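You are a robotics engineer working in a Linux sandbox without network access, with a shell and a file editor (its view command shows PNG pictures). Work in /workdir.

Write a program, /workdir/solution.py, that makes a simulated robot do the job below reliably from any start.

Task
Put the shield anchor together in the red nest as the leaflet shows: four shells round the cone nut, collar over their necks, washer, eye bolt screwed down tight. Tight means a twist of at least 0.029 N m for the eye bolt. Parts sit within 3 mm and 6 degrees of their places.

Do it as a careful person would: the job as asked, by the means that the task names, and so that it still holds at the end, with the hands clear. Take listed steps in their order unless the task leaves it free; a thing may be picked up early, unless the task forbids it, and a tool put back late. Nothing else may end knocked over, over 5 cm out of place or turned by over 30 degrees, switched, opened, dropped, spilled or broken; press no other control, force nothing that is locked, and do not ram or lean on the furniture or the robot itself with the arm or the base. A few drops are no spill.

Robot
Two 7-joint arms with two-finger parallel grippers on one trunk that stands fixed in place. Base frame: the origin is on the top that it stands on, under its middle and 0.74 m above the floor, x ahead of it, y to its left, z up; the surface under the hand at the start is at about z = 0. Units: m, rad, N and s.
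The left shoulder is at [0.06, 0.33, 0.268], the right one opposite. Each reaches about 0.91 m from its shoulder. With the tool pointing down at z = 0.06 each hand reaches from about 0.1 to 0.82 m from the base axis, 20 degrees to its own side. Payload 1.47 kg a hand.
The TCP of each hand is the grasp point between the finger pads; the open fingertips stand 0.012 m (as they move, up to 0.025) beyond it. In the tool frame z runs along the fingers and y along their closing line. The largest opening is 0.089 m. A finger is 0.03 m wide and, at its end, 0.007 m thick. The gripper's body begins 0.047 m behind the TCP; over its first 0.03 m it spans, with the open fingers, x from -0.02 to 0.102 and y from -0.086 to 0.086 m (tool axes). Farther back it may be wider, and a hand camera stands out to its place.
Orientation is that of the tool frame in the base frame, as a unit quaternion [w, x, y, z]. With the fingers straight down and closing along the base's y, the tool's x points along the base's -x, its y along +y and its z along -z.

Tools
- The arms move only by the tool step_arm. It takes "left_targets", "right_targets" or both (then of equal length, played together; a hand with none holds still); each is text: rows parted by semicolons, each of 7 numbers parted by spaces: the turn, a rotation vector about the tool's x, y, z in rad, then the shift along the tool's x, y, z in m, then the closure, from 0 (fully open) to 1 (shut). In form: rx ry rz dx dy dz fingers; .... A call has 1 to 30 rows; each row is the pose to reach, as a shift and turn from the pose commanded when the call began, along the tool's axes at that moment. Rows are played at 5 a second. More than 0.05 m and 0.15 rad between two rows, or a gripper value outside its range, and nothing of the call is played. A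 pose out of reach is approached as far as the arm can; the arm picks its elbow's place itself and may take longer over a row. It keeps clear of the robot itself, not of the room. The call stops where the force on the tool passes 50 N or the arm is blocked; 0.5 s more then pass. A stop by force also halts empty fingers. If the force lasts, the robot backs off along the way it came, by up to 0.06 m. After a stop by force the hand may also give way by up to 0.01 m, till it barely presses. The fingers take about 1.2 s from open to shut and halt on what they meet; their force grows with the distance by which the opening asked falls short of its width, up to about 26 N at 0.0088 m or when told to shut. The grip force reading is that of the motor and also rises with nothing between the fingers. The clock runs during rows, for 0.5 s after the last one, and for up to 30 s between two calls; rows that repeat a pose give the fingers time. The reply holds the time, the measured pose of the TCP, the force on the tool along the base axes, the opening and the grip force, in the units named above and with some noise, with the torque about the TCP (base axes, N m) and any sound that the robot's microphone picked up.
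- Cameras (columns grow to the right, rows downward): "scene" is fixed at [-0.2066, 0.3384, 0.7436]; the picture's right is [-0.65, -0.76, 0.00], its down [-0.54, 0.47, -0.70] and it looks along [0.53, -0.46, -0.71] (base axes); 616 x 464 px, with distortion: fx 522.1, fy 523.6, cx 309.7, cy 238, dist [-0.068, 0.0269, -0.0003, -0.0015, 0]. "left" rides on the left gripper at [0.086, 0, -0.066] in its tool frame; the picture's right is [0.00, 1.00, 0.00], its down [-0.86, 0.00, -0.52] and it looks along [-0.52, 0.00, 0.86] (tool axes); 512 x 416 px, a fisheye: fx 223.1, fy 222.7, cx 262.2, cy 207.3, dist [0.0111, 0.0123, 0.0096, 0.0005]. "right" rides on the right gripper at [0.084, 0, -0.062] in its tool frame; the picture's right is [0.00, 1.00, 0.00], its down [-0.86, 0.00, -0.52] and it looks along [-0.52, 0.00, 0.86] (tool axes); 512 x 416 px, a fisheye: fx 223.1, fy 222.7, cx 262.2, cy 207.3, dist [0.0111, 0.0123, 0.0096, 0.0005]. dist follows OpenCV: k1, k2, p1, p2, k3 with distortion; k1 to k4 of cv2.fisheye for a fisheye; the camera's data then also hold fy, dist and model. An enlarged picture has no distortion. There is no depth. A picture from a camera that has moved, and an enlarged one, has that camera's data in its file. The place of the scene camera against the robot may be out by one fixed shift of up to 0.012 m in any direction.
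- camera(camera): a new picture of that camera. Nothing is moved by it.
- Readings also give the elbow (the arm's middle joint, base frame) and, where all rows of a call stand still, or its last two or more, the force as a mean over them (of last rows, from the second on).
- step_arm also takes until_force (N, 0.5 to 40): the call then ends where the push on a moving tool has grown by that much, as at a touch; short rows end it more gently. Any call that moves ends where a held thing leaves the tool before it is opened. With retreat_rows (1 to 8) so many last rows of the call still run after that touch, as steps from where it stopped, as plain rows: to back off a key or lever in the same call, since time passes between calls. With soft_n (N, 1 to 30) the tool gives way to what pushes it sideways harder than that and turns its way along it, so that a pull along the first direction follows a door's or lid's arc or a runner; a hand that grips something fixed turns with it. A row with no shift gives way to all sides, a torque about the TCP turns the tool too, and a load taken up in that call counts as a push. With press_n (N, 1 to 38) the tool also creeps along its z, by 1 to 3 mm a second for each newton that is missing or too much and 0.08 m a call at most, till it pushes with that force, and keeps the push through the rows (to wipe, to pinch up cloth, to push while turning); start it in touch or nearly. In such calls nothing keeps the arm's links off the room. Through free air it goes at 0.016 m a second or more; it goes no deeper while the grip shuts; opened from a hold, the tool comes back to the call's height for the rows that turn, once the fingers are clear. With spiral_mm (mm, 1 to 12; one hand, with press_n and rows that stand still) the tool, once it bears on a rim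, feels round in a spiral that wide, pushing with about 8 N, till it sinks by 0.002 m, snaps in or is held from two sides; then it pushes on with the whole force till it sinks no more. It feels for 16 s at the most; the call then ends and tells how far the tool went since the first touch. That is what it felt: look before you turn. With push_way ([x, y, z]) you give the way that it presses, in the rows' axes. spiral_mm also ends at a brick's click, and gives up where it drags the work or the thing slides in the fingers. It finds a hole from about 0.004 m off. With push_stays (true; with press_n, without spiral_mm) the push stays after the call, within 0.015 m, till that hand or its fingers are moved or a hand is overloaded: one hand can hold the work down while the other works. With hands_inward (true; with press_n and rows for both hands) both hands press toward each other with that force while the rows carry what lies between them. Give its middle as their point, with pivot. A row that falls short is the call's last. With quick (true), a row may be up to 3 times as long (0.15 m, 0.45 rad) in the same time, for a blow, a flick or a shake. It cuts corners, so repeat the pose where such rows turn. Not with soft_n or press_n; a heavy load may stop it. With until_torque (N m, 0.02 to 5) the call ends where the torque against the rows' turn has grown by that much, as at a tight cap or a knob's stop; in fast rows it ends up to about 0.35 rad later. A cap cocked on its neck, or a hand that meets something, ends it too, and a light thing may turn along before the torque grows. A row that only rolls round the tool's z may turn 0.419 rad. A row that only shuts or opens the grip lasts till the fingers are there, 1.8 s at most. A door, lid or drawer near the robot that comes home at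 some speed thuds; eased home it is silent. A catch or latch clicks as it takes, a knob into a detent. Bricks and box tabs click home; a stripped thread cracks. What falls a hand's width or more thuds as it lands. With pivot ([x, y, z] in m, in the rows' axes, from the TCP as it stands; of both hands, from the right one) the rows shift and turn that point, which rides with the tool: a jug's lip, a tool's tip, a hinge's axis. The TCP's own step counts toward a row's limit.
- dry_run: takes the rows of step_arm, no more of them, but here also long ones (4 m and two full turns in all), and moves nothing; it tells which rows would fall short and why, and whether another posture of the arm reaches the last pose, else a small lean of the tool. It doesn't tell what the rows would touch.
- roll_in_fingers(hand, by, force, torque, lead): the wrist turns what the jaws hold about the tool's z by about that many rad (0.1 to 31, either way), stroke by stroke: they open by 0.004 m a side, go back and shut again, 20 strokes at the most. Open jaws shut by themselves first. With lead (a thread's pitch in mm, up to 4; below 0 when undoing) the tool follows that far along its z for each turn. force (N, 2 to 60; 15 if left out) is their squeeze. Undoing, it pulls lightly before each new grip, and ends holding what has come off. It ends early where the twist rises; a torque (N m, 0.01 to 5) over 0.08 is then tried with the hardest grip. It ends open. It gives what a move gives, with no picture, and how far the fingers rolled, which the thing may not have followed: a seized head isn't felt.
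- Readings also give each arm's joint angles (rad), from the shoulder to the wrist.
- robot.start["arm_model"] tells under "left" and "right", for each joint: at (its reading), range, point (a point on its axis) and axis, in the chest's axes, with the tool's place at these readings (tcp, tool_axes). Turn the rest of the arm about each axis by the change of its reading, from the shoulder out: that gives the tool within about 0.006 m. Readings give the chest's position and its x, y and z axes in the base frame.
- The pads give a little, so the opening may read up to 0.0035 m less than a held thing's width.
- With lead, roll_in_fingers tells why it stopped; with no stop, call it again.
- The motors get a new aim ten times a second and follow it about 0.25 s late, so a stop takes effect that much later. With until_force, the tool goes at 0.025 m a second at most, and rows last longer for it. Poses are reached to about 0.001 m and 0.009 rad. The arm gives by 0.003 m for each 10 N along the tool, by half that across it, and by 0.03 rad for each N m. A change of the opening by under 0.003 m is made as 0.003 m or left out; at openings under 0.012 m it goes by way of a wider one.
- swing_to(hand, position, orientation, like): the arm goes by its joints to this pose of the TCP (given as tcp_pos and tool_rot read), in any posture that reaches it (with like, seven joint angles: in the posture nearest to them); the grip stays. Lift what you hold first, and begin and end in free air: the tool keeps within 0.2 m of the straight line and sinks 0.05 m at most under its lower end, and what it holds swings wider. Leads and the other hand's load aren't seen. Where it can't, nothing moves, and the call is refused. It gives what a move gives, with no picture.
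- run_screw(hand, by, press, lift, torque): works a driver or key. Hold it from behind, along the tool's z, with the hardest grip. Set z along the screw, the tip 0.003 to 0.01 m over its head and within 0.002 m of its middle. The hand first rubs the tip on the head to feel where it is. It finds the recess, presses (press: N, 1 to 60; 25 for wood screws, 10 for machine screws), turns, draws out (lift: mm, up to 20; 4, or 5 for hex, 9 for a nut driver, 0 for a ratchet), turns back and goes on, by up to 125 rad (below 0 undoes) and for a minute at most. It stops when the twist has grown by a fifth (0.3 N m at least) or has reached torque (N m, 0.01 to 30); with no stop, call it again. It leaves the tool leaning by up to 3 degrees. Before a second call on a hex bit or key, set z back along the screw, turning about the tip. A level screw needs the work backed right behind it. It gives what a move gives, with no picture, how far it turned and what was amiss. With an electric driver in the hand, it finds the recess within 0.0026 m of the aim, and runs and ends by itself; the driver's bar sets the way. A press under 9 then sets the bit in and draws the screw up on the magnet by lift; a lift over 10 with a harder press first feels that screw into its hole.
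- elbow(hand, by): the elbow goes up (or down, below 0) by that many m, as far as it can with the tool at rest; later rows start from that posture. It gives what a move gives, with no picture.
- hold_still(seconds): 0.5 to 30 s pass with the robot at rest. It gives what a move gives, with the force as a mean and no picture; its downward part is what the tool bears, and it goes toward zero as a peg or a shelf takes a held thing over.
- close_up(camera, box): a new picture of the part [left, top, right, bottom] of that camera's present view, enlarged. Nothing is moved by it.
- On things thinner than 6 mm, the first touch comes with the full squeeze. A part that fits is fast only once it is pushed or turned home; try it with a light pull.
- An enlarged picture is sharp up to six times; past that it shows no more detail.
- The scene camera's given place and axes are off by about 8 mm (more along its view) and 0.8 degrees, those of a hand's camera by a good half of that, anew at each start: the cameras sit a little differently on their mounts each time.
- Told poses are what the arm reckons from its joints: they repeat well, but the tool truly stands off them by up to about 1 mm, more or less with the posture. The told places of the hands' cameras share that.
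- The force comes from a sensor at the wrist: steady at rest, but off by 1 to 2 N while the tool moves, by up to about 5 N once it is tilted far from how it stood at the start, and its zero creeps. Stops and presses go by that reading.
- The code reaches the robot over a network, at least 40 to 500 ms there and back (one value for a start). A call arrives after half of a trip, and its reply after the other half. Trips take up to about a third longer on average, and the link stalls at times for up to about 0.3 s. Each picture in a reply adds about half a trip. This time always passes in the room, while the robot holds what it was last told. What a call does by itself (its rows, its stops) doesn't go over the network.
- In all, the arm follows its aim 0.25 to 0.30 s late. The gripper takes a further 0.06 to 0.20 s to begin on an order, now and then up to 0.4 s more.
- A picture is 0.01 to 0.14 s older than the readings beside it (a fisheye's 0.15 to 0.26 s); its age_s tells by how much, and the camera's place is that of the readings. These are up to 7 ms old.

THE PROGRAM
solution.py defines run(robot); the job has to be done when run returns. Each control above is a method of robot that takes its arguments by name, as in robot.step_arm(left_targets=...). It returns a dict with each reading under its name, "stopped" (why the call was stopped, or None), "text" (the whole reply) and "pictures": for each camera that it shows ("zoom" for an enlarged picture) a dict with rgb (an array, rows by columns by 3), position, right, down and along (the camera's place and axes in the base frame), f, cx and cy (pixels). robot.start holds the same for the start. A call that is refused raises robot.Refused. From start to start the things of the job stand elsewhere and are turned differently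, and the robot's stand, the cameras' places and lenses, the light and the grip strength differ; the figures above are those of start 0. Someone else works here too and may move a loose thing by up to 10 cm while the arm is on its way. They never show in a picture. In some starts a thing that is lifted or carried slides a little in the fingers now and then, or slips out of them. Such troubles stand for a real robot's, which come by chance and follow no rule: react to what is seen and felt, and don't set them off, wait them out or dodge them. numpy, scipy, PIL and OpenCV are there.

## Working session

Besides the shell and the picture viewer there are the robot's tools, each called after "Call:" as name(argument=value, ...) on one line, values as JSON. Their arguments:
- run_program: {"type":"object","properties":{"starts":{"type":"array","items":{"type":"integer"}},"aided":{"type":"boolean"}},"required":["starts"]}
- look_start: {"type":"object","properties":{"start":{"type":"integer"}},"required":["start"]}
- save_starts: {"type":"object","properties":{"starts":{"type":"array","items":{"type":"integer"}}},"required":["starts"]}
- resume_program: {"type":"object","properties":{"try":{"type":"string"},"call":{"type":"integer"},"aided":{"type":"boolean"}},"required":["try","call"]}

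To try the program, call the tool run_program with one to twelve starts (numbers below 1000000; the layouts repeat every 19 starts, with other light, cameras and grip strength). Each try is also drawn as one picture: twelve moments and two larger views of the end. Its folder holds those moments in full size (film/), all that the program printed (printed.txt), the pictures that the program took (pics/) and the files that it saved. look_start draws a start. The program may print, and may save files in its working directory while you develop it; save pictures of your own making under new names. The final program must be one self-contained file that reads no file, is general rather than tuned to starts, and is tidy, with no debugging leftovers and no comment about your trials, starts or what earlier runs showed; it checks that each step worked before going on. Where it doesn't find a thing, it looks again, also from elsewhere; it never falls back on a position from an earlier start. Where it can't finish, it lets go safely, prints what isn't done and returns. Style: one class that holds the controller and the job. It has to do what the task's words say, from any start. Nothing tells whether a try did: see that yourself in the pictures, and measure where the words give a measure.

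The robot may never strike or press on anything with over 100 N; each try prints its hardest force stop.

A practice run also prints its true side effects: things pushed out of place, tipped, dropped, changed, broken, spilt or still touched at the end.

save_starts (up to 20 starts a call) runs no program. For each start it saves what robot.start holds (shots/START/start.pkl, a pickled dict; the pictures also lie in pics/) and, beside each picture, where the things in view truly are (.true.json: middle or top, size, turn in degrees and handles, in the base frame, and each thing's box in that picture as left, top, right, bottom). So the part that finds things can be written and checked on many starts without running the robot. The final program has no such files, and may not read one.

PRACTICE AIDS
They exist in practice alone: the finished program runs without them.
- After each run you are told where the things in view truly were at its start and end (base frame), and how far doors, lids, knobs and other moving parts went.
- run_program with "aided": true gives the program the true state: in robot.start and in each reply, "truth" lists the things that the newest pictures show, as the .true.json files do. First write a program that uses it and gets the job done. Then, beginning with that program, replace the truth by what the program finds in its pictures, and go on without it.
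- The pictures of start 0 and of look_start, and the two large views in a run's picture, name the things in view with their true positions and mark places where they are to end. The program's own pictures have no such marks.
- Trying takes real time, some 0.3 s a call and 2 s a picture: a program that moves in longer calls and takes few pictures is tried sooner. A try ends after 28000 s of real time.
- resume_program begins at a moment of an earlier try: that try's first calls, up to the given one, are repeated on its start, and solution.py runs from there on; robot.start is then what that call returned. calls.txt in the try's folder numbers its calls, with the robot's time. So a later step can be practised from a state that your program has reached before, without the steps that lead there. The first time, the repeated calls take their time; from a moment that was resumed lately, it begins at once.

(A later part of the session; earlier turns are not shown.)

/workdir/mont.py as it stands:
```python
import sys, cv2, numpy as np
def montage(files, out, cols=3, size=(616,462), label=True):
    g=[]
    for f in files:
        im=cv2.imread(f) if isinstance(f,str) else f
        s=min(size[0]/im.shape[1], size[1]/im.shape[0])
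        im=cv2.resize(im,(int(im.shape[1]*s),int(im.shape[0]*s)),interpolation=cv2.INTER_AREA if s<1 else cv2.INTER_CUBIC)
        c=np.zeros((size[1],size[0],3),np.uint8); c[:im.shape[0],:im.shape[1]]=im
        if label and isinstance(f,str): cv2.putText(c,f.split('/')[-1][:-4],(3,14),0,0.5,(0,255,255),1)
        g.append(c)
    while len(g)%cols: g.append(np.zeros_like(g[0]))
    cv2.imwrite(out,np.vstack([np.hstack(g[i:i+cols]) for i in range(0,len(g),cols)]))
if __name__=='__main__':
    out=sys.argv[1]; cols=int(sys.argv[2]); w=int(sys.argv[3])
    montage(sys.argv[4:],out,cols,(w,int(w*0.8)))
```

```bash
cd /workdir; ls; wc -l src/* dev/*.py; cat src/p1_geometry.py src/p2_models.py
```

```text
data
dev
mont.py
pics
runs
shots
solution.py
src
start0
v
  165 src/p1_geometry.py
   91 src/p2_models.py
  241 src/p3_vision.py
  100 dev/base.py
   16 dev/cal_fing.py
   21 dev/cal_nest.py
   10 dev/chroma.py
   84 dev/collect.py
  101 dev/fit.py
   39 dev/lib.py
   16 dev/m_fing.py
   29 dev/m_finger2.py
   15 dev/m_nest.py
   17 dev/m_nest2.py
   39 dev/m_parts.py
   37 dev/m_shell.py
    5 dev/showset.py
   22 dev/t_search.py
 1048 total
"""Puts a shield anchor together: cone nut, four shells, collar, washer and eye bolt.

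Lengths are in mm and angles in rad; a pose is a 4 x 4 matrix in the base frame. Every
thing has a small model, whose edges are fitted to the pictures of the hand cameras and
whose solid keeps the hands clear of it.
"""
from types import SimpleNamespace as Record

import cv2
import numpy as np
from scipy.spatial.transform import Rotation

PI = np.pi
norm = np.linalg.norm
inverse = np.linalg.inv


# ------------------------------------------------------------------------------- poses

def frame(origin=(0, 0, 0), turn=(0, 0, 0)):
    """The pose, or stack of poses, with this origin and rotation vector."""
    origin, turn = np.broadcast_arrays(np.asarray(origin, float), np.asarray(turn, float))
    pose = np.zeros(origin.shape[:-1] + (4, 4))
    rotation = Rotation.from_rotvec(turn.reshape(-1, 3).copy()).as_matrix()
    pose[..., :3, :3] = rotation.reshape(origin.shape + (3,))
    pose[..., :3, 3] = origin
    pose[..., 3, 3] = 1
    return pose


def carry(pose, points):
    """Points given in a pose's own axes, in the axes that the pose is given in."""
    origin = pose[..., None, :3, 3] if pose.ndim > 2 else pose[:3, 3]
    return np.asarray(points, float) @ np.swapaxes(pose[..., :3, :3], -1, -2) + origin


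def turn_of(pose):
    return Rotation.from_matrix(pose[..., :3, :3]).as_rotvec()


def heading_of(vector):
    return np.arctan2(vector[1], vector[0])


def wrap(angle, period=2 * PI):
    return (angle + period / 2) % period - period / 2


def unit(vectors):
    return vectors / np.maximum(norm(vectors, axis=-1, keepdims=True), 1e-9)


def raised(pose, height):
    return frame((0, 0, height)) @ pose


def downward(origin, heading):
    """A tool pose with the fingers down and the camera towards the heading."""
    return frame(origin, (0, 0, heading)) @ frame(turn=(PI, 0, 0))


def grid(*axes):
    return np.stack(np.meshgrid(*axes, indexing='ij'), -1).reshape(-1, len(axes))


# ------------------------------------------------------------------------------ shapes
# A shape has edges and a distance function. An edge point is a row of place, direction
# and radius; with a radius it stands for the outline of a rod round that place.

def line(start, end, step, radii=(0, 0)):
    start, end = np.array([*start, radii[0]], float), np.array([*end, radii[1]], float)
    count = max(1, round(norm((end - start)[:3]) / step))
    points = start + (end - start) * ((np.arange(count) + 0.5) / count)[:, None]
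    return np.c_[points[:, :3], np.tile(unit((end - start)[:3]), (count, 1)), points[:, 3]]


def arc(radius, height, step, half=PI, thickness=0):
    count = max(6, round(2 * half * radius / step))
    angle = half * (2 * (np.arange(count) + 0.5) / count - 1)
    x, y, zero = np.cos(angle), np.sin(angle), np.zeros(count)
    return np.c_[radius * x, radius * y, zero + height, -y, x, zero, zero + thickness]


def block(low, high, step=5.0):
    low, high = np.array(low, float), np.array(high, float)
    corners = grid(*zip(low, high))
    edges = [line(a, b, step) for a in corners for b in corners
             if np.sum(a != b) == 1 and np.all(a <= b)]

    def distance(points):
        out = np.maximum(low - points, points - high)
        return norm(np.maximum(out, 0), axis=-1) + np.minimum(out.max(-1), 0)
    return Record(edges=np.vstack(edges), distance=distance)


def lathe(profile, step=2.5, gap=None):
    """A closed (radius, height) outline turned round z; with a gap, a quarter of that."""
    profile = np.array(profile, float)
    sides = list(zip(profile, np.roll(profile, -1, 0)))

    def half(radius):
        return PI if gap is None else PI / 4 - np.arcsin(gap / radius)

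    def corner(radius, height, sign):
        return radius * np.cos(half(radius)), sign * radius * np.sin(half(radius)), height

    edges = [arc(radius, height, step, half(radius)) for radius, height in profile if radius]
    for (r0, z0), (r1, z1) in sides:
        for sign in (1, -1):
            if gap is not None:
                edges.append(line(corner(r0, z0, sign), corner(r1, z1, sign), step))
            elif z1 - z0 > 3 * abs(r1 - r0) and r0:
                edges.append(line((0, 0, z0), (0, 0, z1), step, (sign * r0, sign * r1)))

    def distance(points):
        x, y, z = np.moveaxis(points, -1, 0)
        r, nearest, inside = np.hypot(x, y), np.inf, False
        for (r0, z0), (r1, z1) in sides:
            if r0 or r1:
                dr, dz, pr, pz = r1 - r0, z1 - z0, r - r0, z - z0
                part = np.clip((pr * dr + pz * dz) / (dr * dr + dz * dz), 0, 1)
                nearest = np.minimum(nearest, (pr - part * dr) ** 2 + (pz - part * dz) ** 2)
                inside = inside ^ (((z0 > z) != (z1 > z)) & ((pr * dz - pz * dr) * dz < 0))
        result = np.where(inside, -1, 1) * np.sqrt(nearest)
        return result if gap is None else np.maximum(result, (abs(y) - x) / 2 ** 0.5 + gap)
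    return Record(edges=np.vstack(edges), distance=distance)


def post(radius, low, high, step=2.5):
    return lathe([(0, low), (radius, low), (radius, high), (0, high)], step)


def ring(radius, thickness, step=4.0):
    def distance(points):
        x, y, z = np.moveaxis(points, -1, 0)
        return np.hypot(np.hypot(x, y) - radius, z) - thickness
    edges = [arc(radius, 0, step, thickness=sign * thickness) for sign in (1, -1)]
    return Record(edges=np.vstack(edges), distance=distance)


def moved(shape, origin=(0, 0, 0), turn=(0, 0, 0)):
    pose = frame(origin, turn)
    back, edges = inverse(pose), shape.edges
    return Record(edges=np.c_[carry(pose, edges[:, :3]), edges[:, 3:6] @ pose[:3, :3].T, edges[:, 6]],
                  distance=lambda points: shape.distance(carry(back, points)))


def joined(*shapes):
    return Record(edges=np.vstack([shape.edges for shape in shapes]),
                  distance=lambda points: np.min([shape.distance(points) for shape in shapes], 0))


def drilled(shape, hole):
    return Record(edges=np.vstack([shape.edges, hole.edges[shape.distance(hole.edges[:, :3]) < 0.1]]),
                  distance=lambda points: np.maximum(shape.distance(points), -hole.distance(points)))


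def distance_to(things, points):
    """How far each point lies from the nearest of the things."""
    nearest = np.full(np.shape(points)[:-1], np.inf)
    for thing in things:
        nearest = np.minimum(nearest, thing.shape.distance(carry(inverse(thing.pose), points)))
    return nearest


# ------------------------------------------------------------------------------ models

OPEN = 88.8                       # the widest opening of the fingers
PITCH = 2.0                       # of the eye bolt's thread
LYING = (0, PI / 2, 0)            # the turn that lays a part's own z along x
FLIPPED = (PI, 0, 0)


def fingertip(width):
    """How far the fingertips stand beyond the TCP at this opening."""
    return np.sqrt(55 ** 2 - ((width - 17) / 2) ** 2) - 31


def finger_outline():
    """Those edges of the open fingers that the hand's own camera sees well."""
    ends = [((16.7, 2.5, 0), (16.7, 6.4, 0), 1), ((16.7, 6.94, -2), (16.7, 6.94, -35), 2.5),
            ((16.7, 2.5, -37.3), (16.7, 6.4, -37.3), 1.3), ((15.5, 0, -5), (15.5, 0, -33), 3.5),
            ((-13.7, 0, -4), (-13.7, 0, -33), 2.5), ((11, 0, 1.18), (-11, 0, 1.18), 2.2),
            ((11, 0, -36.1), (-11, 0, -36.1), 2.8)]
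    edges = np.vstack([line(*end) for end in ends]) + (0, 44.35, 8.66, 0, 0, 0, 0)
    return Record(edges=np.vstack([edges, edges * (1, -1, 1, 1, -1, 1, 1)]),
                  distance=lambda points: np.ones(points.shape[:-1]))


def hand_shape(width):
    """The fingers, their links, the body, the camera and the wrist, in the tool frame."""
    y, z = width / 2, fingertip(width)
    finger = joined(block((-15, y, z - 38), (15, y + 7, z), 4),
                    block((-8, y + 7, z - 38), (8, y + 14, z - 11), 6),
                    block((-13, y, z - 56), (13, y + 22, z - 38), 8),
                    block((-17, 0.6 * y + 5, -47), (17, 0.85 * y + 38, z - 56), 10))
    return joined(finger, moved(finger, turn=(0, 0, PI)),
                  block((-20, -0.6 * y - 59, -80), (20, 0.6 * y + 59, -47), 12),
                  block((-38, -58, -150), (38, 58, -72), 16),
                  block((66, -17, -82), (102, 17, -47), 12),
                  block((38, -9, -130), (92, 9, -82), 16),
                  post(48, -300, -150, 30))


def kind(shape, colour='brass', rests=(), headings=(-PI, PI), step=3.0, round=False):
    """What is known of a sort of thing: its shape, its colour and the ways it may lie."""
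    low, high = shape.edges[:, :3].min(0) - 7, shape.edges[:, :3].max(0) + 7
    points = np.random.default_rng(0).uniform(low, high, (40000, 3))
    depth = shape.distance(points)
    return Record(shape=shape, colour=colour, rests=rests or [frame()], headings=headings, step=step,
                  round=round, size=norm(high - low) / 2, middle=(low + high) / 2,
                  body=points[depth < 0][:48], halo=points[(depth > 4) & (depth < 7)][:48])


SHELL_SHAPE = lathe([(11, 0), (12.8, 0), (12.8, 82), (11.1, 82), (11.1, 90), (9.5, 92),
                     (8.3, 92), (8.3, 33), (9.7, 30)], 2.0, gap=0.55)
SHELL_SLOTS = [frame((x - 9.5, y, 14)) for x in (-34, 34) for y in (-32, 32)]
WASHER_PEG = frame((34, -36, 23))

NEST = kind(joined(drilled(block((-22, -22, 8.5), (22, 22, 37), 4),
                           lathe([(0, 12.5), (13.15, 12.5), (13.15, 35), (15.45, 37), (15.45, 40), (0, 40)], 3)),
                   block((-22, -54, 0), (22, 54, 8.5)),
                   *[moved(post(7.5, 8.5, 14, 8), (0, y, 0)) for y in (-38, 38)]),
            'red', headings=(-PI / 2, PI / 2), step=4.0)
SHELL_HOLDER = kind(joined(block((-62, -58, 0), (62, 58, 14), 8),
                           *[block((x - 8.8, y - 15, 14), (x + 8.8, y + 15, 38), 10)
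                             for x in (-34, 34) for y in (-32, 32)]),
                    headings=(PI / 2, 3 * PI / 2), step=6.0)
BOLT_HOLDER = kind(joined(block((-66, -66, 0), (66, 66, 14), 8),
                          drilled(block((12, 12, 14), (60, 60, 58), 6), moved(post(8.4, 14, 58.05, 4), (36, 36, 0))),
                          moved(post(5.3, 14, 28, 6), (34, -36, 0))), step=6.0)
LEAFLET = kind(moved(block((0, -210, 0), (3, 210, 300), 20), turn=(0, 0.49, 0)),
               'paper', headings=(-0.6, 0.6), step=10.0)
NUT = kind(lathe([(8.5, 0), (13, 0), (13, 5), (10.8, 5), (9.4, 35), (8.5, 35)], 2.0),
           rests=[frame(), frame((0, 0, 35), FLIPPED), frame((-17, 0, 13.5), (0, PI / 2 + 0.12, 0))], round=True)
SHELL = kind(SHELL_SHAPE, rests=[frame((-46, 0, 12.8), LYING), frame((46, 0, -6.2), (0, -PI / 2, 0))])
COLLAR = kind(lathe([(11.3, 0), (13.15, 0), (13.15, 11), (12.15, 12), (8.7, 12), (8.7, 10), (11.3, 10)], 2.0),
              rests=[frame(), frame((0, 0, 12), FLIPPED), frame((-6, 0, 13.15), LYING)], round=True)
WASHER = kind(lathe([(8.5, 0), (15, 0), (15, 3), (8.5, 3)], 2.0), round=True)
BOLT = kind(joined(lathe([(0, -80), (6.8, -80), (7.8, -78.5), (7.8, 0), (17.5, 0), (17.5, 4), (11, 11), (0, 11)], 3),
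                   moved(ring(24.3, 6.2), (0, 0, 36.5), (PI / 2, 0, 0))),
            rests=[frame((0, 0, 17.5), LYING) @ frame(turn=(0, 0, PI / 2 + roll)) for roll in (-0.4, 0, 0.4)])


def thing(name, sort, pose=None):
    return Record(name=name, kind=sort, shape=sort.shape, pose=pose, match=0.0)


def loosened(item, shift, tilt, spin=None, lift=None, axes=None):
    """The thing, with the slack for a fit: sideways, up, and about the level and upright axes."""
    item.axes = frame(carry(item.pose, item.kind.middle)) if axes is None else axes
    item.slack = np.array([shift, shift, shift if lift is None else lift,
                           tilt, tilt, tilt if spin is None else spin])
    return item
```

```bash
cd /workdir; cat src/p3_vision.py; cat dev/lib.py dev/t_search.py dev/cal_fing.py
```

```text
# ---------------------------------------------------------------------------- pictures

def camera_pose(picture):
    left, _, right = np.linalg.svd(np.array([picture[key] for key in ('right', 'down', 'along')]).T)
    pose = frame(1000 * np.array(picture['position']))
    pose[:3, :3] = left @ right
    return pose


def project(lens, camera, points):
    """The pixels at which a camera in this pose shows the points."""
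    x, y, z = np.moveaxis(carry(inverse(camera), points), -1, 0)
    side = np.maximum(np.hypot(x, y), 1e-9)
    angle = np.minimum(np.arctan2(side, z), 1.5)
    if lens.get('model') == 'fisheye':
        scale = angle * np.polyval([*lens['dist'][::-1], 1], angle ** 2) / side
    else:
        scale = np.tan(angle) / side
    return np.stack([lens['cx'] + lens['f'] * x * scale,
                     lens['cy'] + lens.get('fy', lens['f']) * y * scale], -1)


def features(rgb):
    """Brightness, redness and yellowness, as logarithms so that the exposure drops out."""
    red, green, blue = np.moveaxis(np.log(cv2.GaussianBlur(rgb.astype(np.float32), (0, 0), 0.8) + 20), -1, 0)
    return np.dstack([(red + green + blue) / 3, 2 * (red - green), 2 * (green - blue)])


def inside(view, pixels, margin=4):
    size = np.array(view.image.shape[1::-1])
    return np.all((pixels > margin) & (pixels < size - 1 - margin), -1)


def outline(edges, eye):
    """The edge points as they show from the eye, which is given in the shape's own axes."""
    place, along, radius = edges[:, :3], edges[:, 3:6], edges[:, 6:]
    towards = eye[..., None, :] - place
    towards -= along * np.sum(towards * along, -1, keepdims=True)
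    lean = np.clip(radius / norm(towards, axis=-1, keepdims=True), -1, 1)
    towards = unit(towards)
    return place + radius * (lean * towards + np.sqrt(1 - lean ** 2) * np.cross(along, towards))


def hidden(things, eye, points):
    """Which of the points the things hide from the eye."""
    steps = np.cumsum(np.minimum(0.4 * 1.2 ** np.arange(48), 6))
    reach = np.minimum(steps, norm(eye - points, axis=1)[:, None] - 30)
    samples = points[:, None] + unit(eye - points)[:, None] * reach[..., None]
    return distance_to(things, samples).min(1) < -0.15


def visible_edges(thing, view, others=()):
    eye = view.camera[:3, 3]
    points = carry(thing.pose, outline(thing.shape.edges, carry(inverse(thing.pose), eye)))
    shown = inside(view, project(view.lens, view.camera, points))
    shown[shown] = ~hidden([thing, *others], eye, points[shown])
    return thing.shape.edges[shown]


def edge_pixels(view, edges, pose):
    """Place, pixel and normal in the picture of each edge point, for a pose or a stack of them."""
    eye = (inverse(pose) @ view.camera)[..., :3, 3]
    local = outline(edges, eye)
    points = carry(pose, local)
    pixels = project(view.lens, view.camera, points)
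    along = unit(project(view.lens, view.camera, carry(pose, local + 0.1 * edges[:, 3:6])) - pixels)
    return points, pixels, along[..., ::-1] * (1, -1)


def nearest_edge(image, pixels, normals, reach):
    """Offset along each normal, in pixels, and weight of the likeliest edge within the reach."""
    offsets = np.arange(-reach - 1, reach + 1.01, 0.5)
    across = pixels[:, None] + normals[:, None] * offsets[:, None]
    along = normals[:, None, ::-1] * (1, -1)
    profile = np.mean([cv2.remap(image, (across + step * along).astype(np.float32), None, cv2.INTER_LINEAR,
                                 borderMode=cv2.BORDER_REPLICATE) for step in (-2, 0, 2)], 0)
    slope = norm(profile[:, 2:] - profile[:, :-2], axis=2)
    before, middle, after, offsets = slope[:, :-2], slope[:, 1:-1], slope[:, 2:], offsets[2:-2]
    merit = ((middle >= before) & (middle >= after)) * np.sqrt(middle) * np.exp(-0.7 * (offsets / reach) ** 2)
    best = np.arange(len(pixels)), merit.argmax(1)
    bend = np.minimum(before[best] - 2 * middle[best] + after[best], -1e-6)
    offset = offsets[best[1]] + np.clip(0.25 * (before[best] - after[best]) / bend, -0.5, 0.5)
    return offset, np.clip((middle[best] - 0.015) / 0.06, 0, 1) * (merit[best] > 0)


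def fit(things, views, reaches, others=(), drift=0.01):
    """Moves the things so that their edges fall on those in the views.

    A thing gives way by about its slack, three lengths and three angles in the frame that
    it names as its axes, and each view by about the drift. The reaches say, round by round,
    how far in mm to look for an edge. Each thing is told its match: the share of its
    visible edges that were found.
    """
    count = 6 * len(things)
    stiffness = np.r_[np.concatenate([thing.slack for thing in things]), np.full(3 * len(views), drift)] ** -2.0
    total = np.zeros(len(stiffness))
    pivots = [thing.axes.copy() for thing in things]
    starts = [thing.pose.copy() for thing in things]
    views = [Record(**{**vars(view), 'camera': view.camera.copy()}) for view in views]
    for thing in things:
        thing.match = thing.seen = 0
    for reach in reaches:
        rows = []
        for j, view in enumerate(views):
            for i, thing in enumerate(things):
                edges = visible_edges(thing, view, [*things[:i], *things[i + 1:], *others, *view.hands])
                if not len(edges):
                    continue
                points, pixels, normals = edge_pixels(view, edges, thing.pose)
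                moves = project(view.lens, view.camera, points + 0.01 * np.eye(3)[:, None]) - pixels
                pull = np.sum(moves * normals, -1).T / 0.01
                scale = np.median(norm(pull, axis=1))
                span = np.clip(round(reach * scale), 2, 40)
                offset, weight = nearest_edge(view.image, pixels, normals, span)
                axes, centre = pivots[i][:3, :3], carry(pivots[i], total[6 * i:6 * i + 3])
                slopes = np.zeros((len(points), len(total)))
                slopes[:, 6 * i:6 * i + 6] = np.c_[pull @ axes, np.cross(points - centre, pull) @ axes]
                slopes[:, count + 3 * j:count + 3 * j + 3] = -pull
                one = np.ones(len(points))
                rows.append((slopes, offset, weight, one * max(0.7, span / 5), one * max(1.0, 0.3 * scale), one * i))
        if not rows:
            return
        slopes, offset, weight, width, tolerance, owner = (np.concatenate(column) for column in zip(*rows))
        step = np.zeros(len(total))
        for _ in range(10):
            trust = weight / (1 + ((offset - slopes @ step) / width) ** 2) / (2 * width) ** 2
            step = np.linalg.solve(slopes.T @ (slopes * trust[:, None]) + np.diag(stiffness),
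                                   slopes.T @ (trust * offset) - stiffness * total)
        total += step
        for j, view in enumerate(views):
            view.camera[:3, 3] += step[count + 3 * j:count + 3 * j + 3]
        found = (abs(offset - slopes @ step) < tolerance) & (weight > 0.15)
        for i, thing in enumerate(things):
            change = frame(total[6 * i:6 * i + 3], total[6 * i + 3:6 * i + 6])
            thing.pose = pivots[i] @ change @ inverse(pivots[i]) @ starts[i]
            thing.seen = np.sum(owner == i)
            thing.match = found[owner == i].sum() / max(thing.seen, 1)
    return views


def edge_field(view, blur):
    """Per pixel, how clear an edge is near, with its direction as twice the angle."""
    slope = cv2.Sobel(view.image, -1, 1, 0) + 1j * cv2.Sobel(view.image, -1, 0, 1)
    field = np.sum(slope ** 2, 2) / 64
    field = np.dstack([field.real, field.imag]) / (abs(field)[..., None] + 0.03 ** 2)
    return cv2.GaussianBlur(field, (0, 0), blur) * np.hypot(1, blur / 1.5)


def look_up(view, image, pixels):
    """The image's values at the pixels, and zero outside the picture."""
    shown = inside(view, pixels, 1)
    column, row = np.moveaxis(np.where(shown[..., None], pixels + 0.5, 0).astype(int), -1, 0)
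    values = image[row, column]
    values[~shown] = 0
    return values


def edge_score(poses, views, edges, blur):
    """For each pose, how well the edges given per view lie on edges there, to within the blur in mm."""
    score = np.zeros(len(poses))
    for view, some in zip(views, edges):
        if len(some):
            points, pixels, normals = edge_pixels(view, some[::len(some) // 120 + 1], poses)
            scale = view.lens['f'] / norm(points[0].mean(0) - view.camera[:3, 3])
            field = look_up(view, edge_field(view, max(1.0, blur * scale)), pixels)
            x, y = np.moveaxis(normals, -1, 0)
            score += np.mean(field[..., 0] * (x * x - y * y) + field[..., 1] * 2 * x * y, 1)
    return score


def align(item, views, others=()):
    """Brings a thing near its edges from as far off as its slack, by trying ever closer poses."""
    random = np.random.default_rng(0)
    edges = [visible_edges(item, view, [*others, *view.hands]) for view in views]
    blur = max(item.slack[:3].max(), item.slack[3:5].max() * item.kind.size / 2)
    twists = np.zeros((1, 6))
    for share in (1, 0.5, 0.25, 0.12):
        twists = np.vstack([twists, random.choice(twists, 300) + random.normal(0, share * item.slack, (300, 6))])
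        poses = item.axes @ frame(twists[:, :3], twists[:, 3:]) @ inverse(item.axes) @ item.pose
        score = edge_score(poses, views, edges, 0.3 * share * blur)
        order = np.argsort(0.004 * np.sum((twists / item.slack) ** 2, 1) - score / len(views))
        twists = twists[order[:12]]
    item.pose = poses[order[0]]


def colour_map(view, colour):
    """Per pixel of a wide view: 1 for that colour, -1 for the bare table, else 0."""
    pixels = project(view.lens, view.camera, grid(np.arange(50, 400, 10), np.arange(-420, 420, 10), [0]))
    samples = look_up(view, view.image, pixels)
    table = np.median(samples[samples[:, 0] > 0.85 * np.percentile(samples[:, 0], 90)], 0)
    bright, red, yellow = np.moveaxis(view.image - table, -1, 0)
    pale = yellow < -0.4 * table[2] / (1 + table[2]) - 0.02
    own = {'brass': (red > 0.11) & (red < 0.7), 'red': red > 0.6, 'paper': pale & (bright > -0.6)}[colour]
    return own * 1.0 - ((abs(red) < 0.07) & ~pale & (bright > -0.7))


def evidence(views, maps, points):
    """From -1 to 1: whether the views agree that something of the maps' colour is at the points."""
    votes = np.array([look_up(view, image, project(view.lens, view.camera, points))
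                      for view, image in zip(views, maps)])
    return np.clip((votes.sum(0) + np.minimum(votes, 0).sum(0)) / np.maximum(abs(votes).sum(0), 2), -1, 1)


def search(sort, views, others, cells, height=0.0):
    """The likeliest ways in which such a thing lies over the cells at this height, best first."""
    maps = [colour_map(view, sort.colour) for view in views]
    poses = [np.zeros((0, 4, 4))]
    for rest in sort.rests:
        core = carry(rest, sort.body)
        core = core[np.argmin(norm(core[:, :2], axis=1) + 0.5 * core[:, 2])]
        points = np.c_[cells, np.full(len(cells), height + core[2])]
        points = points[evidence(views, maps, points) > 0.2]
        points = points[distance_to(others, points) > 2]
        round_part = sort.round and abs(rest[2, 2]) > 0.9
        headings = [0] if round_part else np.arange(*sort.headings, 1.5 * sort.step / sort.size)
        poses += [frame(points, (0, 0, heading)) @ frame(-core) @ rest for heading in headings]
    poses = np.concatenate(poses)
    if len(poses) > 3000:
        poses = poses[np.argsort(-evidence(views, maps, carry(poses, sort.body[:10])).mean(1))[:3000]]
    if not len(poses):
        return []
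    body, halo = carry(poses, sort.body), carry(poses, sort.halo)
    filled = np.where(distance_to(others, body) < 0, -1, evidence(views, maps, body)).mean(1)
    spilt = ((evidence(views, maps, halo) > 0.5) & (halo[..., 2] > height) & (distance_to(others, halo) > 5)).mean(1)
    keep = np.argsort(0.5 * spilt - filled)[:400]
    poses, score = poses[keep], (filled - 0.5 * spilt)[keep]
    score += 2 * edge_score(poses, views, [sort.shape.edges] * len(views), sort.step / 2) / len(views)
    found = []
    while len(found) < 5 and score.max() > 0.3:
        best = poses[score.argmax()]
        item = loosened(thing('', sort, best), sort.step, 0.002, sort.step / sort.size, 0.2)
        align(item, views, others)
        fit([loosened(item, sort.step, 0.002, 0.2, 0.2)], views, (sort.step, 3, 3), others, 0.7)
        item.filled = evidence(views, maps, carry(item.pose, sort.body)).mean()
        item.merit = item.match + 0.5 * score.max()
        found.append(item)
        probe = sort.body[:, 2:] * (0, 0, 1) if sort.round else sort.body
        score[norm(carry(poses, probe) - carry(best, probe), axis=-1).mean(1) < 3 * sort.step] = 0
    return sorted(found, key=lambda item: -item.merit)


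import sys,pickle,glob,time
sys.path.insert(0,'/workdir')
from mont import montage
for f in sorted(glob.glob('/workdir/src/p[1-3]*.py')): exec(compile(open(f).read(),f,'exec'))
np.set_printoptions(precision=2,suppress=True,linewidth=220)
def data(s): return pickle.load(open('/workdir/data/s%d.pkl'%s,'rb'))
def mkview(v,fix=None):
    cam=v['told']@(np.eye(4) if fix is None else fix[v['hand']])
    return Record(rgb=v['rgb'],image=features(v['rgb']),lens={k:v[k] for k in ('f','fy','cx','cy','dist','model') if k in v},camera=cam,hands=[],tool=v['told']@inverse(v['mount']),width=v['width'],hand=v['hand'],tag=v['tag'])
def draw(view,things,others=(),gamma=0.8,scale=1):
    im=np.ascontiguousarray((255*(view.rgb[:,:,::-1]/255.)**gamma).astype(np.uint8))
    if scale!=1: im=cv2.resize(im,None,fx=scale,fy=scale,interpolation=cv2.INTER_CUBIC)
    for i,t in enumerate(things):
        e=visible_edges(t,view,[*[o for o in things if o is not t],*others,*view.hands])
        if not len(e): continue
        for u in (edge_pixels(view,e,t.pose)[1]+.5)*scale-.5: cv2.circle(im,(int(u[0]*16),int(u[1]*16)),14,[(0,255,0),(255,255,0),(255,0,255)][i%3],-1,cv2.LINE_AA,4)
    return im
def nfit(f,x0,prior={},reaches=(1,.6,.4,.3,.3),fixed=()):
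    """generic numeric fit; f(x)->list of (view,thing,others)"""
    x=dict(x0); keys=[k for k in x if k not in fixed]; z0=np.array([x0[k] for k in keys],float); pw=np.array([prior.get(k,1e3)**-2. for k in keys])
    for reach in reaches:
        obs=[]
        for v,t,o in f(x):
            eye=v.camera[:3,3]; P=carry(t.pose,outline(t.shape.edges,carry(inverse(t.pose),eye))); ok=inside(v,project(v.lens,v.camera,P)); ok[ok]=~hidden([t,*o],eye,P[ok])
            P,uv,n=edge_pixels(v,t.shape.edges[ok],t.pose)
            span=np.clip(round(reach*v.lens['f']/norm(P.mean(0)-eye)),2,40); d,w=nearest_edge(v.image,uv,n,span); obs.append((ok,uv+d[:,None]*n,n,w,np.full(len(w),max(.7,span/5))))
        def res(z):
            xx=dict(x); xx.update(zip(keys,z)); out=[]
            for (v,t,o),(ok,q,n,w,_) in zip(f(xx),obs):
                assert len(ok)==len(t.shape.edges)
                out.append(np.sum((project(v.lens,v.camera,carry(t.pose,outline(t.shape.edges[ok],carry(inverse(t.pose),v.camera[:3,3]))))-q)*n,1))
            return np.concatenate(out)
        z=np.array([x[k] for k in keys],float); w=np.concatenate([o[3] for o in obs]); wd=np.concatenate([o[4] for o in obs])
        r0=res(z); J=np.stack([(res(z+1e-5*e)-r0)/1e-5 for e in np.eye(len(z))],1); dz=0*z
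        for it in range(12):
            r=r0+J@dz; ww=w/(1+(r/wd)**2); A=J.T@(J*ww[:,None])+np.diag(pw); dz=np.linalg.solve(A,-J.T@(ww*r0)-pw*(z-z0))
        x.update(zip(keys,z+dz))
    return x,dict(zip(keys,np.sqrt(np.diag(inverse(A))))),np.mean((abs(r)<1)&(w>.15))
def deg(T): return np.r_[T[:3,3],np.degrees(turn_of(T))]
from lib import *
import json
C=pickle.load(open('/workdir/data/cal_fing.pkl','rb')); ims=[]
def truth(s):
    T={}
    for f in glob.glob(f'/workdir/shots/{s}/pics/*.true.json'):
        for t in json.load(open(f))['things']: T[t['name']]=t
    return T
def cells(st): return grid(np.arange(-120,660,st),np.arange(-480,500,st))
for s in map(int,sys.argv[1:]):
    D=data(s); V=[mkview(v,C[s]) for v in D['views'] if v['tag'] in('back','park')]; T=truth(s); world=[]; o=[]; t0=time.time()
    for v in V: v.hands=[Record(shape=hand_shape(88.8),pose=v.tool)]
    for name,k,tn,c in (('L',LEAFLET,'shield anchor leaflet',(96,0,0)),('N',NEST,None,0),('BH',BOLT_HOLDER,'eye bolt holder',(0,0,0)),('SH',SHELL_HOLDER,'shell holder',(0,0,0)),('B',BOLT,'eye bolt',(0,0,-6.5)),('nut',NUT,'cone nut',(0,0,17.5)),('col',COLLAR,'shield collar',(0,0,6))):
        F=search(k,V,world,cells(k.step))
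        if not F: o.append(name+' NONE'); continue
        t=F[0]; world.append(t)
        if k is SHELL_HOLDER: world+=[thing('s',SHELL,t.pose@p) for p in SHELL_SLOTS]
        if k is BOLT_HOLDER: world.append(thing('w',WASHER,t.pose@WASHER_PEG))
        e=norm(carry(t.pose,c)[:2]-np.array(T[tn]['centre'][:2])*1000) if tn else norm(t.pose[:2,3]-D['nest'][:2])
        o.append('%s e%.0f m%.2f f%.2f M%.2f/%.2f'%(name,e,t.match,t.filled,t.merit,F[1].merit if len(F)>1 else 0)+(' z%.1f'%t.pose[2,2] if k.round else ''))
    print(s,'|'.join(o),'%.0fs'%(time.time()-t0),flush=True)
    cv2.imwrite('/workdir/v/s%d.png'%s,np.hstack([draw(v,world,scale=1.5) for v in V if v.tag=='back']))
from lib import *
C=pickle.load(open('/workdir/data/cal_nest.pkl','rb')); out={}; Ds=[]
F=Record(shape=finger_outline(),size=60,middle=np.zeros(3))
for s in range(19):
    D=data(s); out[s]={}
    for h in ('left','right'):
        V=[v for v in D['views'] if v['hand']==h and v['width']>80 and v['tag'] in('start','fingw','fing')]; W=[mkview(v) for v in V]; M=V[0]['mount']
        for w in W: w.camera=M
        t=thing('f',F,frame()); t.axes=frame((0,0,-10),turn_of(M)); t.slack=np.array([3.5,3.5,7,.008,.008,.008]); t0=time.time()
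        align(t,[w for w in W if w.tag!='fing']); fit([t],[w for w in W if w.tag!='fing'],(2,1.5,1)); m0=t.match
        fit([t],[w for w in W if w.tag=='fing'],(1.5,1,.6,.4,.3))
        fix=inverse(M)@inverse(t.pose)@M; out[s][h]=fix
        d=M@C[s][h]@inverse(fix)@inverse(M); Ds.append(deg(d))
        print(s,h[0],'%.2f %.2f'%(m0,t.match),deg(fix),'diff in tool',deg(d),carry(d,[0,0,120])-[0,0,120],'%.1fs'%(time.time()-t0))
print(np.median(Ds,0),np.std(Ds,0))
pickle.dump(out,open('/workdir/data/cal_fing.pkl','wb'))
```

```bash
cd /workdir; cat dev/collect.py; cat mont.py; cat dev/showset.py
```

```text
import numpy as np, cv2, pickle, os, time
from types import SimpleNamespace as Record
from scipy.spatial.transform import Rotation
def frame(origin=(0,0,0),turn=(0,0,0)):
    T=np.eye(4); T[:3,:3]=Rotation.from_rotvec(turn).as_matrix(); T[:3,3]=origin; return T
def inv(T): return np.linalg.inv(T)
def carry(T,P): return np.asarray(P,float)@T[:3,:3].T+T[:3,3]
def turn_of(T): return Rotation.from_matrix(T[:3,:3]).as_rotvec()
def wrap(a): return (a+np.pi)%(2*np.pi)-np.pi
def upright(p,h): return frame(p,(0,0,h))@frame(turn=(np.pi,0,0))
def project(lens,c):
    r=np.maximum(np.hypot(c[...,0],c[...,1]),1e-9); th=np.arctan2(r,c[...,2]); k=lens.get('dist')
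    s=(th*(1+k[0]*th**2+k[1]*th**4+k[2]*th**6+k[3]*th**8) if lens.get('model')=='fisheye' else np.tan(np.minimum(th,1.5)))/r
    return np.stack([lens['f']*c[...,0]*s+lens['cx'],lens.get('fy',lens['f'])*c[...,1]*s+lens['cy']],-1)
def told(p):
    T=np.eye(4); u,_,vt=np.linalg.svd(np.array([p['right'],p['down'],p['along']]).T); T[:3,:3]=u@vt; T[:3,3]=np.array(p['position'])*1000; return T
class C:
    def __init__(s,robot):
        s.robot=robot; s.hands=[Record(name=n,side=k,base=np.array([60,330.*k]),opening=88.8) for n,k in (('left',1),('right',-1))]
        s.read(robot.start); s.views=[]; s.truth=[]
        for h in s.hands:
            p=robot.start['pictures'][h.name]; h.lens={k:v for k,v in p.items() if k!='rgb'}; h.mount=inv(h.pose)@told(p); s.keep(h,p,'start')
    def read(s,r):
        s.t=r['t']
        for h in s.hands:
            w,x,y,z=r[h.name+'_tool_rot']; h.pose=frame(np.array(r[h.name+'_tcp_pos'])*1000,Rotation.from_quat([x,y,z,w]).as_rotvec())
            h.width=r[h.name+'_gripper_width']*1000; h.joints=np.array(r[h.name+'_joint angles']); h.elbow=r[h.name+'_elbow']
        if r['stopped']: print('STOP',r['stopped'])
    def play(s,h,poses):
        for i in range(0,len(poses),20):
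            rows=[[*turn_of(D),*D[:3,3]/1000,1-h.opening/88.8] for D in (inv(h.pose)@T for T in poses[i:i+20])]
            s.read(s.robot.step_arm(**{h.name+'_targets':';'.join(' '.join('%.5f'%v for v in r) for r in rows)}))
    def polar(s,h,T):
        d=T[:2,3]-h.base; az=np.arctan2(d[1],d[0])
        return np.array([np.hypot(*d),az,T[2,3],wrap(np.arctan2(T[1,0],T[0,0])-az)])
    def go(s,h,T):
        a,b=s.polar(h,h.pose),s.polar(h,T)
        a[3]=h.side*h.joints[6]+wrap(a[3]-h.side*h.joints[6])
        def at(q): return upright([*(h.base+q[0]*np.array([np.cos(q[1]),np.sin(q[1])])),q[2]],q[1]+q[3])
        for n in range(1,200):
            P=[at(a+(b-a)*k/n) for k in range(n+1)]; D=[inv(p)@q for p,q in zip(P,P[1:])]
            if max(np.linalg.norm(d[:3,3]) for d in D)<44 and max(np.linalg.norm(turn_of(d)) for d in D)<0.135: break
        s.play(h,P[1:]+P[-1:])
    def grip(s,h,w):
        h.opening=w; s.play(h,[h.pose]*2)
    def keep(s,h,p,tag):
        v=dict(p,tag=tag,hand=h.name,told=told(p),tool=h.pose.copy(),width=h.width,mount=h.mount,joints=[g.joints for g in s.hands]); s.views.append(v); return v
    def pic(s,h,tag):
        r=s.robot.camera(camera=h.name); s.truth.append(r.get('truth')); return s.keep(h,r['pictures'][h.name],tag)
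    def zoom(s,h,X,rad,tag):
        c=carry(inv(h.pose@h.mount),X); u=project(h.lens,c); w=h.lens['f']*rad/np.linalg.norm(c)
        box=[int(max(0,u[0]-w)),int(max(0,u[1]-w)),int(min(512,u[0]+w)),int(min(416,u[1]+w))]
        return s.keep(h,s.robot.close_up(camera=h.name,box=box)['pictures']['zoom'],tag)
def run(robot):
    t0=time.time(); s=C(robot); wide=[]
    for h in s.hands:
        s.play(h,[frame((0,0,max(0,330-h.pose[2,3])*k/3))@h.pose for k in (1,2,3)])
        s.go(h,upright([290,300*h.side,330],-h.side*np.pi*0.6)); s.pic(h,'out')
    for h in s.hands:
        s.go(h,upright([260,170*h.side,310],0)); wide.append(s.pic(h,'back'))
        s.go(h,upright([280,300*h.side,300],h.side*np.pi/2)); wide.append(s.pic(h,'park'))
        for w in (10,45,88.8):
            s.grip(h,w); s.pic(h,'fingw')
            if w<50: s.zoom(h,carry(h.pose,[0,0,8]),w/2+25,'fing')
            else:
                for k in (1,-1): s.zoom(h,carry(h.pose,[0,46*k,-5]),30,'fing')
    X,Y=np.meshgrid(np.arange(100,480,2.),np.arange(-200,260,2.)); G=np.stack([X,Y,X*0+20],-1); red=0
    for v in wide:
        uv=project(v,carry(inv(v['told']),G)).astype(np.float32); L=np.log(cv2.remap(v['rgb'],uv[...,0],uv[...,1],1).astype(np.float32)+10)
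        red=red+(L[...,0]-L[...,1]>0.55)
    k=cv2.GaussianBlur((red>=3).astype(np.float32),(0,0),12).argmax(); N=G.reshape(-1,3)[k]; print('nest',N)
    for h in s.hands:
        az=np.arctan2(*(N[:2]-h.base)[::-1])
        for rho,z,dx,dy in ((2.3,170,0,0),(0.8,230,0,50),(0.8,230,0,-50),(-0.8,170,0,0),(-2.3,170,0,0),(-2.3,260,0,0)):
            T=upright([N[0],N[1],z],az+rho*h.side)@frame((dx,dy,0))
            if rho==2.3: s.go(h,T@frame((0,0,-70)))
            s.go(h,T); s.zoom(h,N,62,'nest')
            if z==260 or dy>0: s.pic(h,'mid')
        s.go(h,upright([280,300*h.side,300],h.side*np.pi/2))
    for h in s.hands: s.zoom(h,N,75,'far')
    p=robot.camera(camera='scene')
    start=int(os.getcwd().split('start')[-1])
    pickle.dump(dict(views=s.views,nest=N,truth=s.truth,truth0=robot.start.get('truth'),scene=p['pictures']['scene']),open('/workdir/data/s%d.pkl'%start,'wb'))
    print('robot time',s.t,'real',time.time()-t0)
import sys, cv2, numpy as np
def montage(files, out, cols=3, size=(616,462), label=True):
    g=[]
    for f in files:
        im=cv2.imread(f) if isinstance(f,str) else f
        s=min(size[0]/im.shape[1], size[1]/im.shape[0])
        im=cv2.resize(im,(int(im.shape[1]*s),int(im.shape[0]*s)),interpolation=cv2.INTER_AREA if s<1 else cv2.INTER_CUBIC)
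        c=np.zeros((size[1],size[0],3),np.uint8); c[:im.shape[0],:im.shape[1]]=im
        if label and isinstance(f,str): cv2.putText(c,f.split('/')[-1][:-4],(3,14),0,0.5,(0,255,255),1)
        g.append(c)
    while len(g)%cols: g.append(np.zeros_like(g[0]))
    cv2.imwrite(out,np.vstack([np.hstack(g[i:i+cols]) for i in range(0,len(g),cols)]))
if __name__=='__main__':
    out=sys.argv[1]; cols=int(sys.argv[2]); w=int(sys.argv[3])
    montage(sys.argv[4:],out,cols,(w,int(w*0.8)))
import sys,pickle; sys.path.insert(0,'/workdir')
from mont import montage
D=pickle.load(open('/workdir/data/s%s.pkl'%sys.argv[1],'rb'))
V=[v for v in D['views'] if v['tag'] in sys.argv[2].split(',')]
montage([v['rgb'][:,:,::-1] for v in V],'/workdir/v/a.png',int(sys.argv[3]),(int(sys.argv[4]),int(int(sys.argv[4])*float(sys.argv[5]))))
```

```bash
cd /workdir; python mont.py v/a.png 1 1500 v/s2.png v/s17.png; python - <<'E'
import cv2,numpy as np
cv2.imwrite('/workdir/v/a.png',np.vstack([cv2.imread('/workdir/v/s%d.png'%s) for s in (2,17)]))
E
```

```text
(no output)
```

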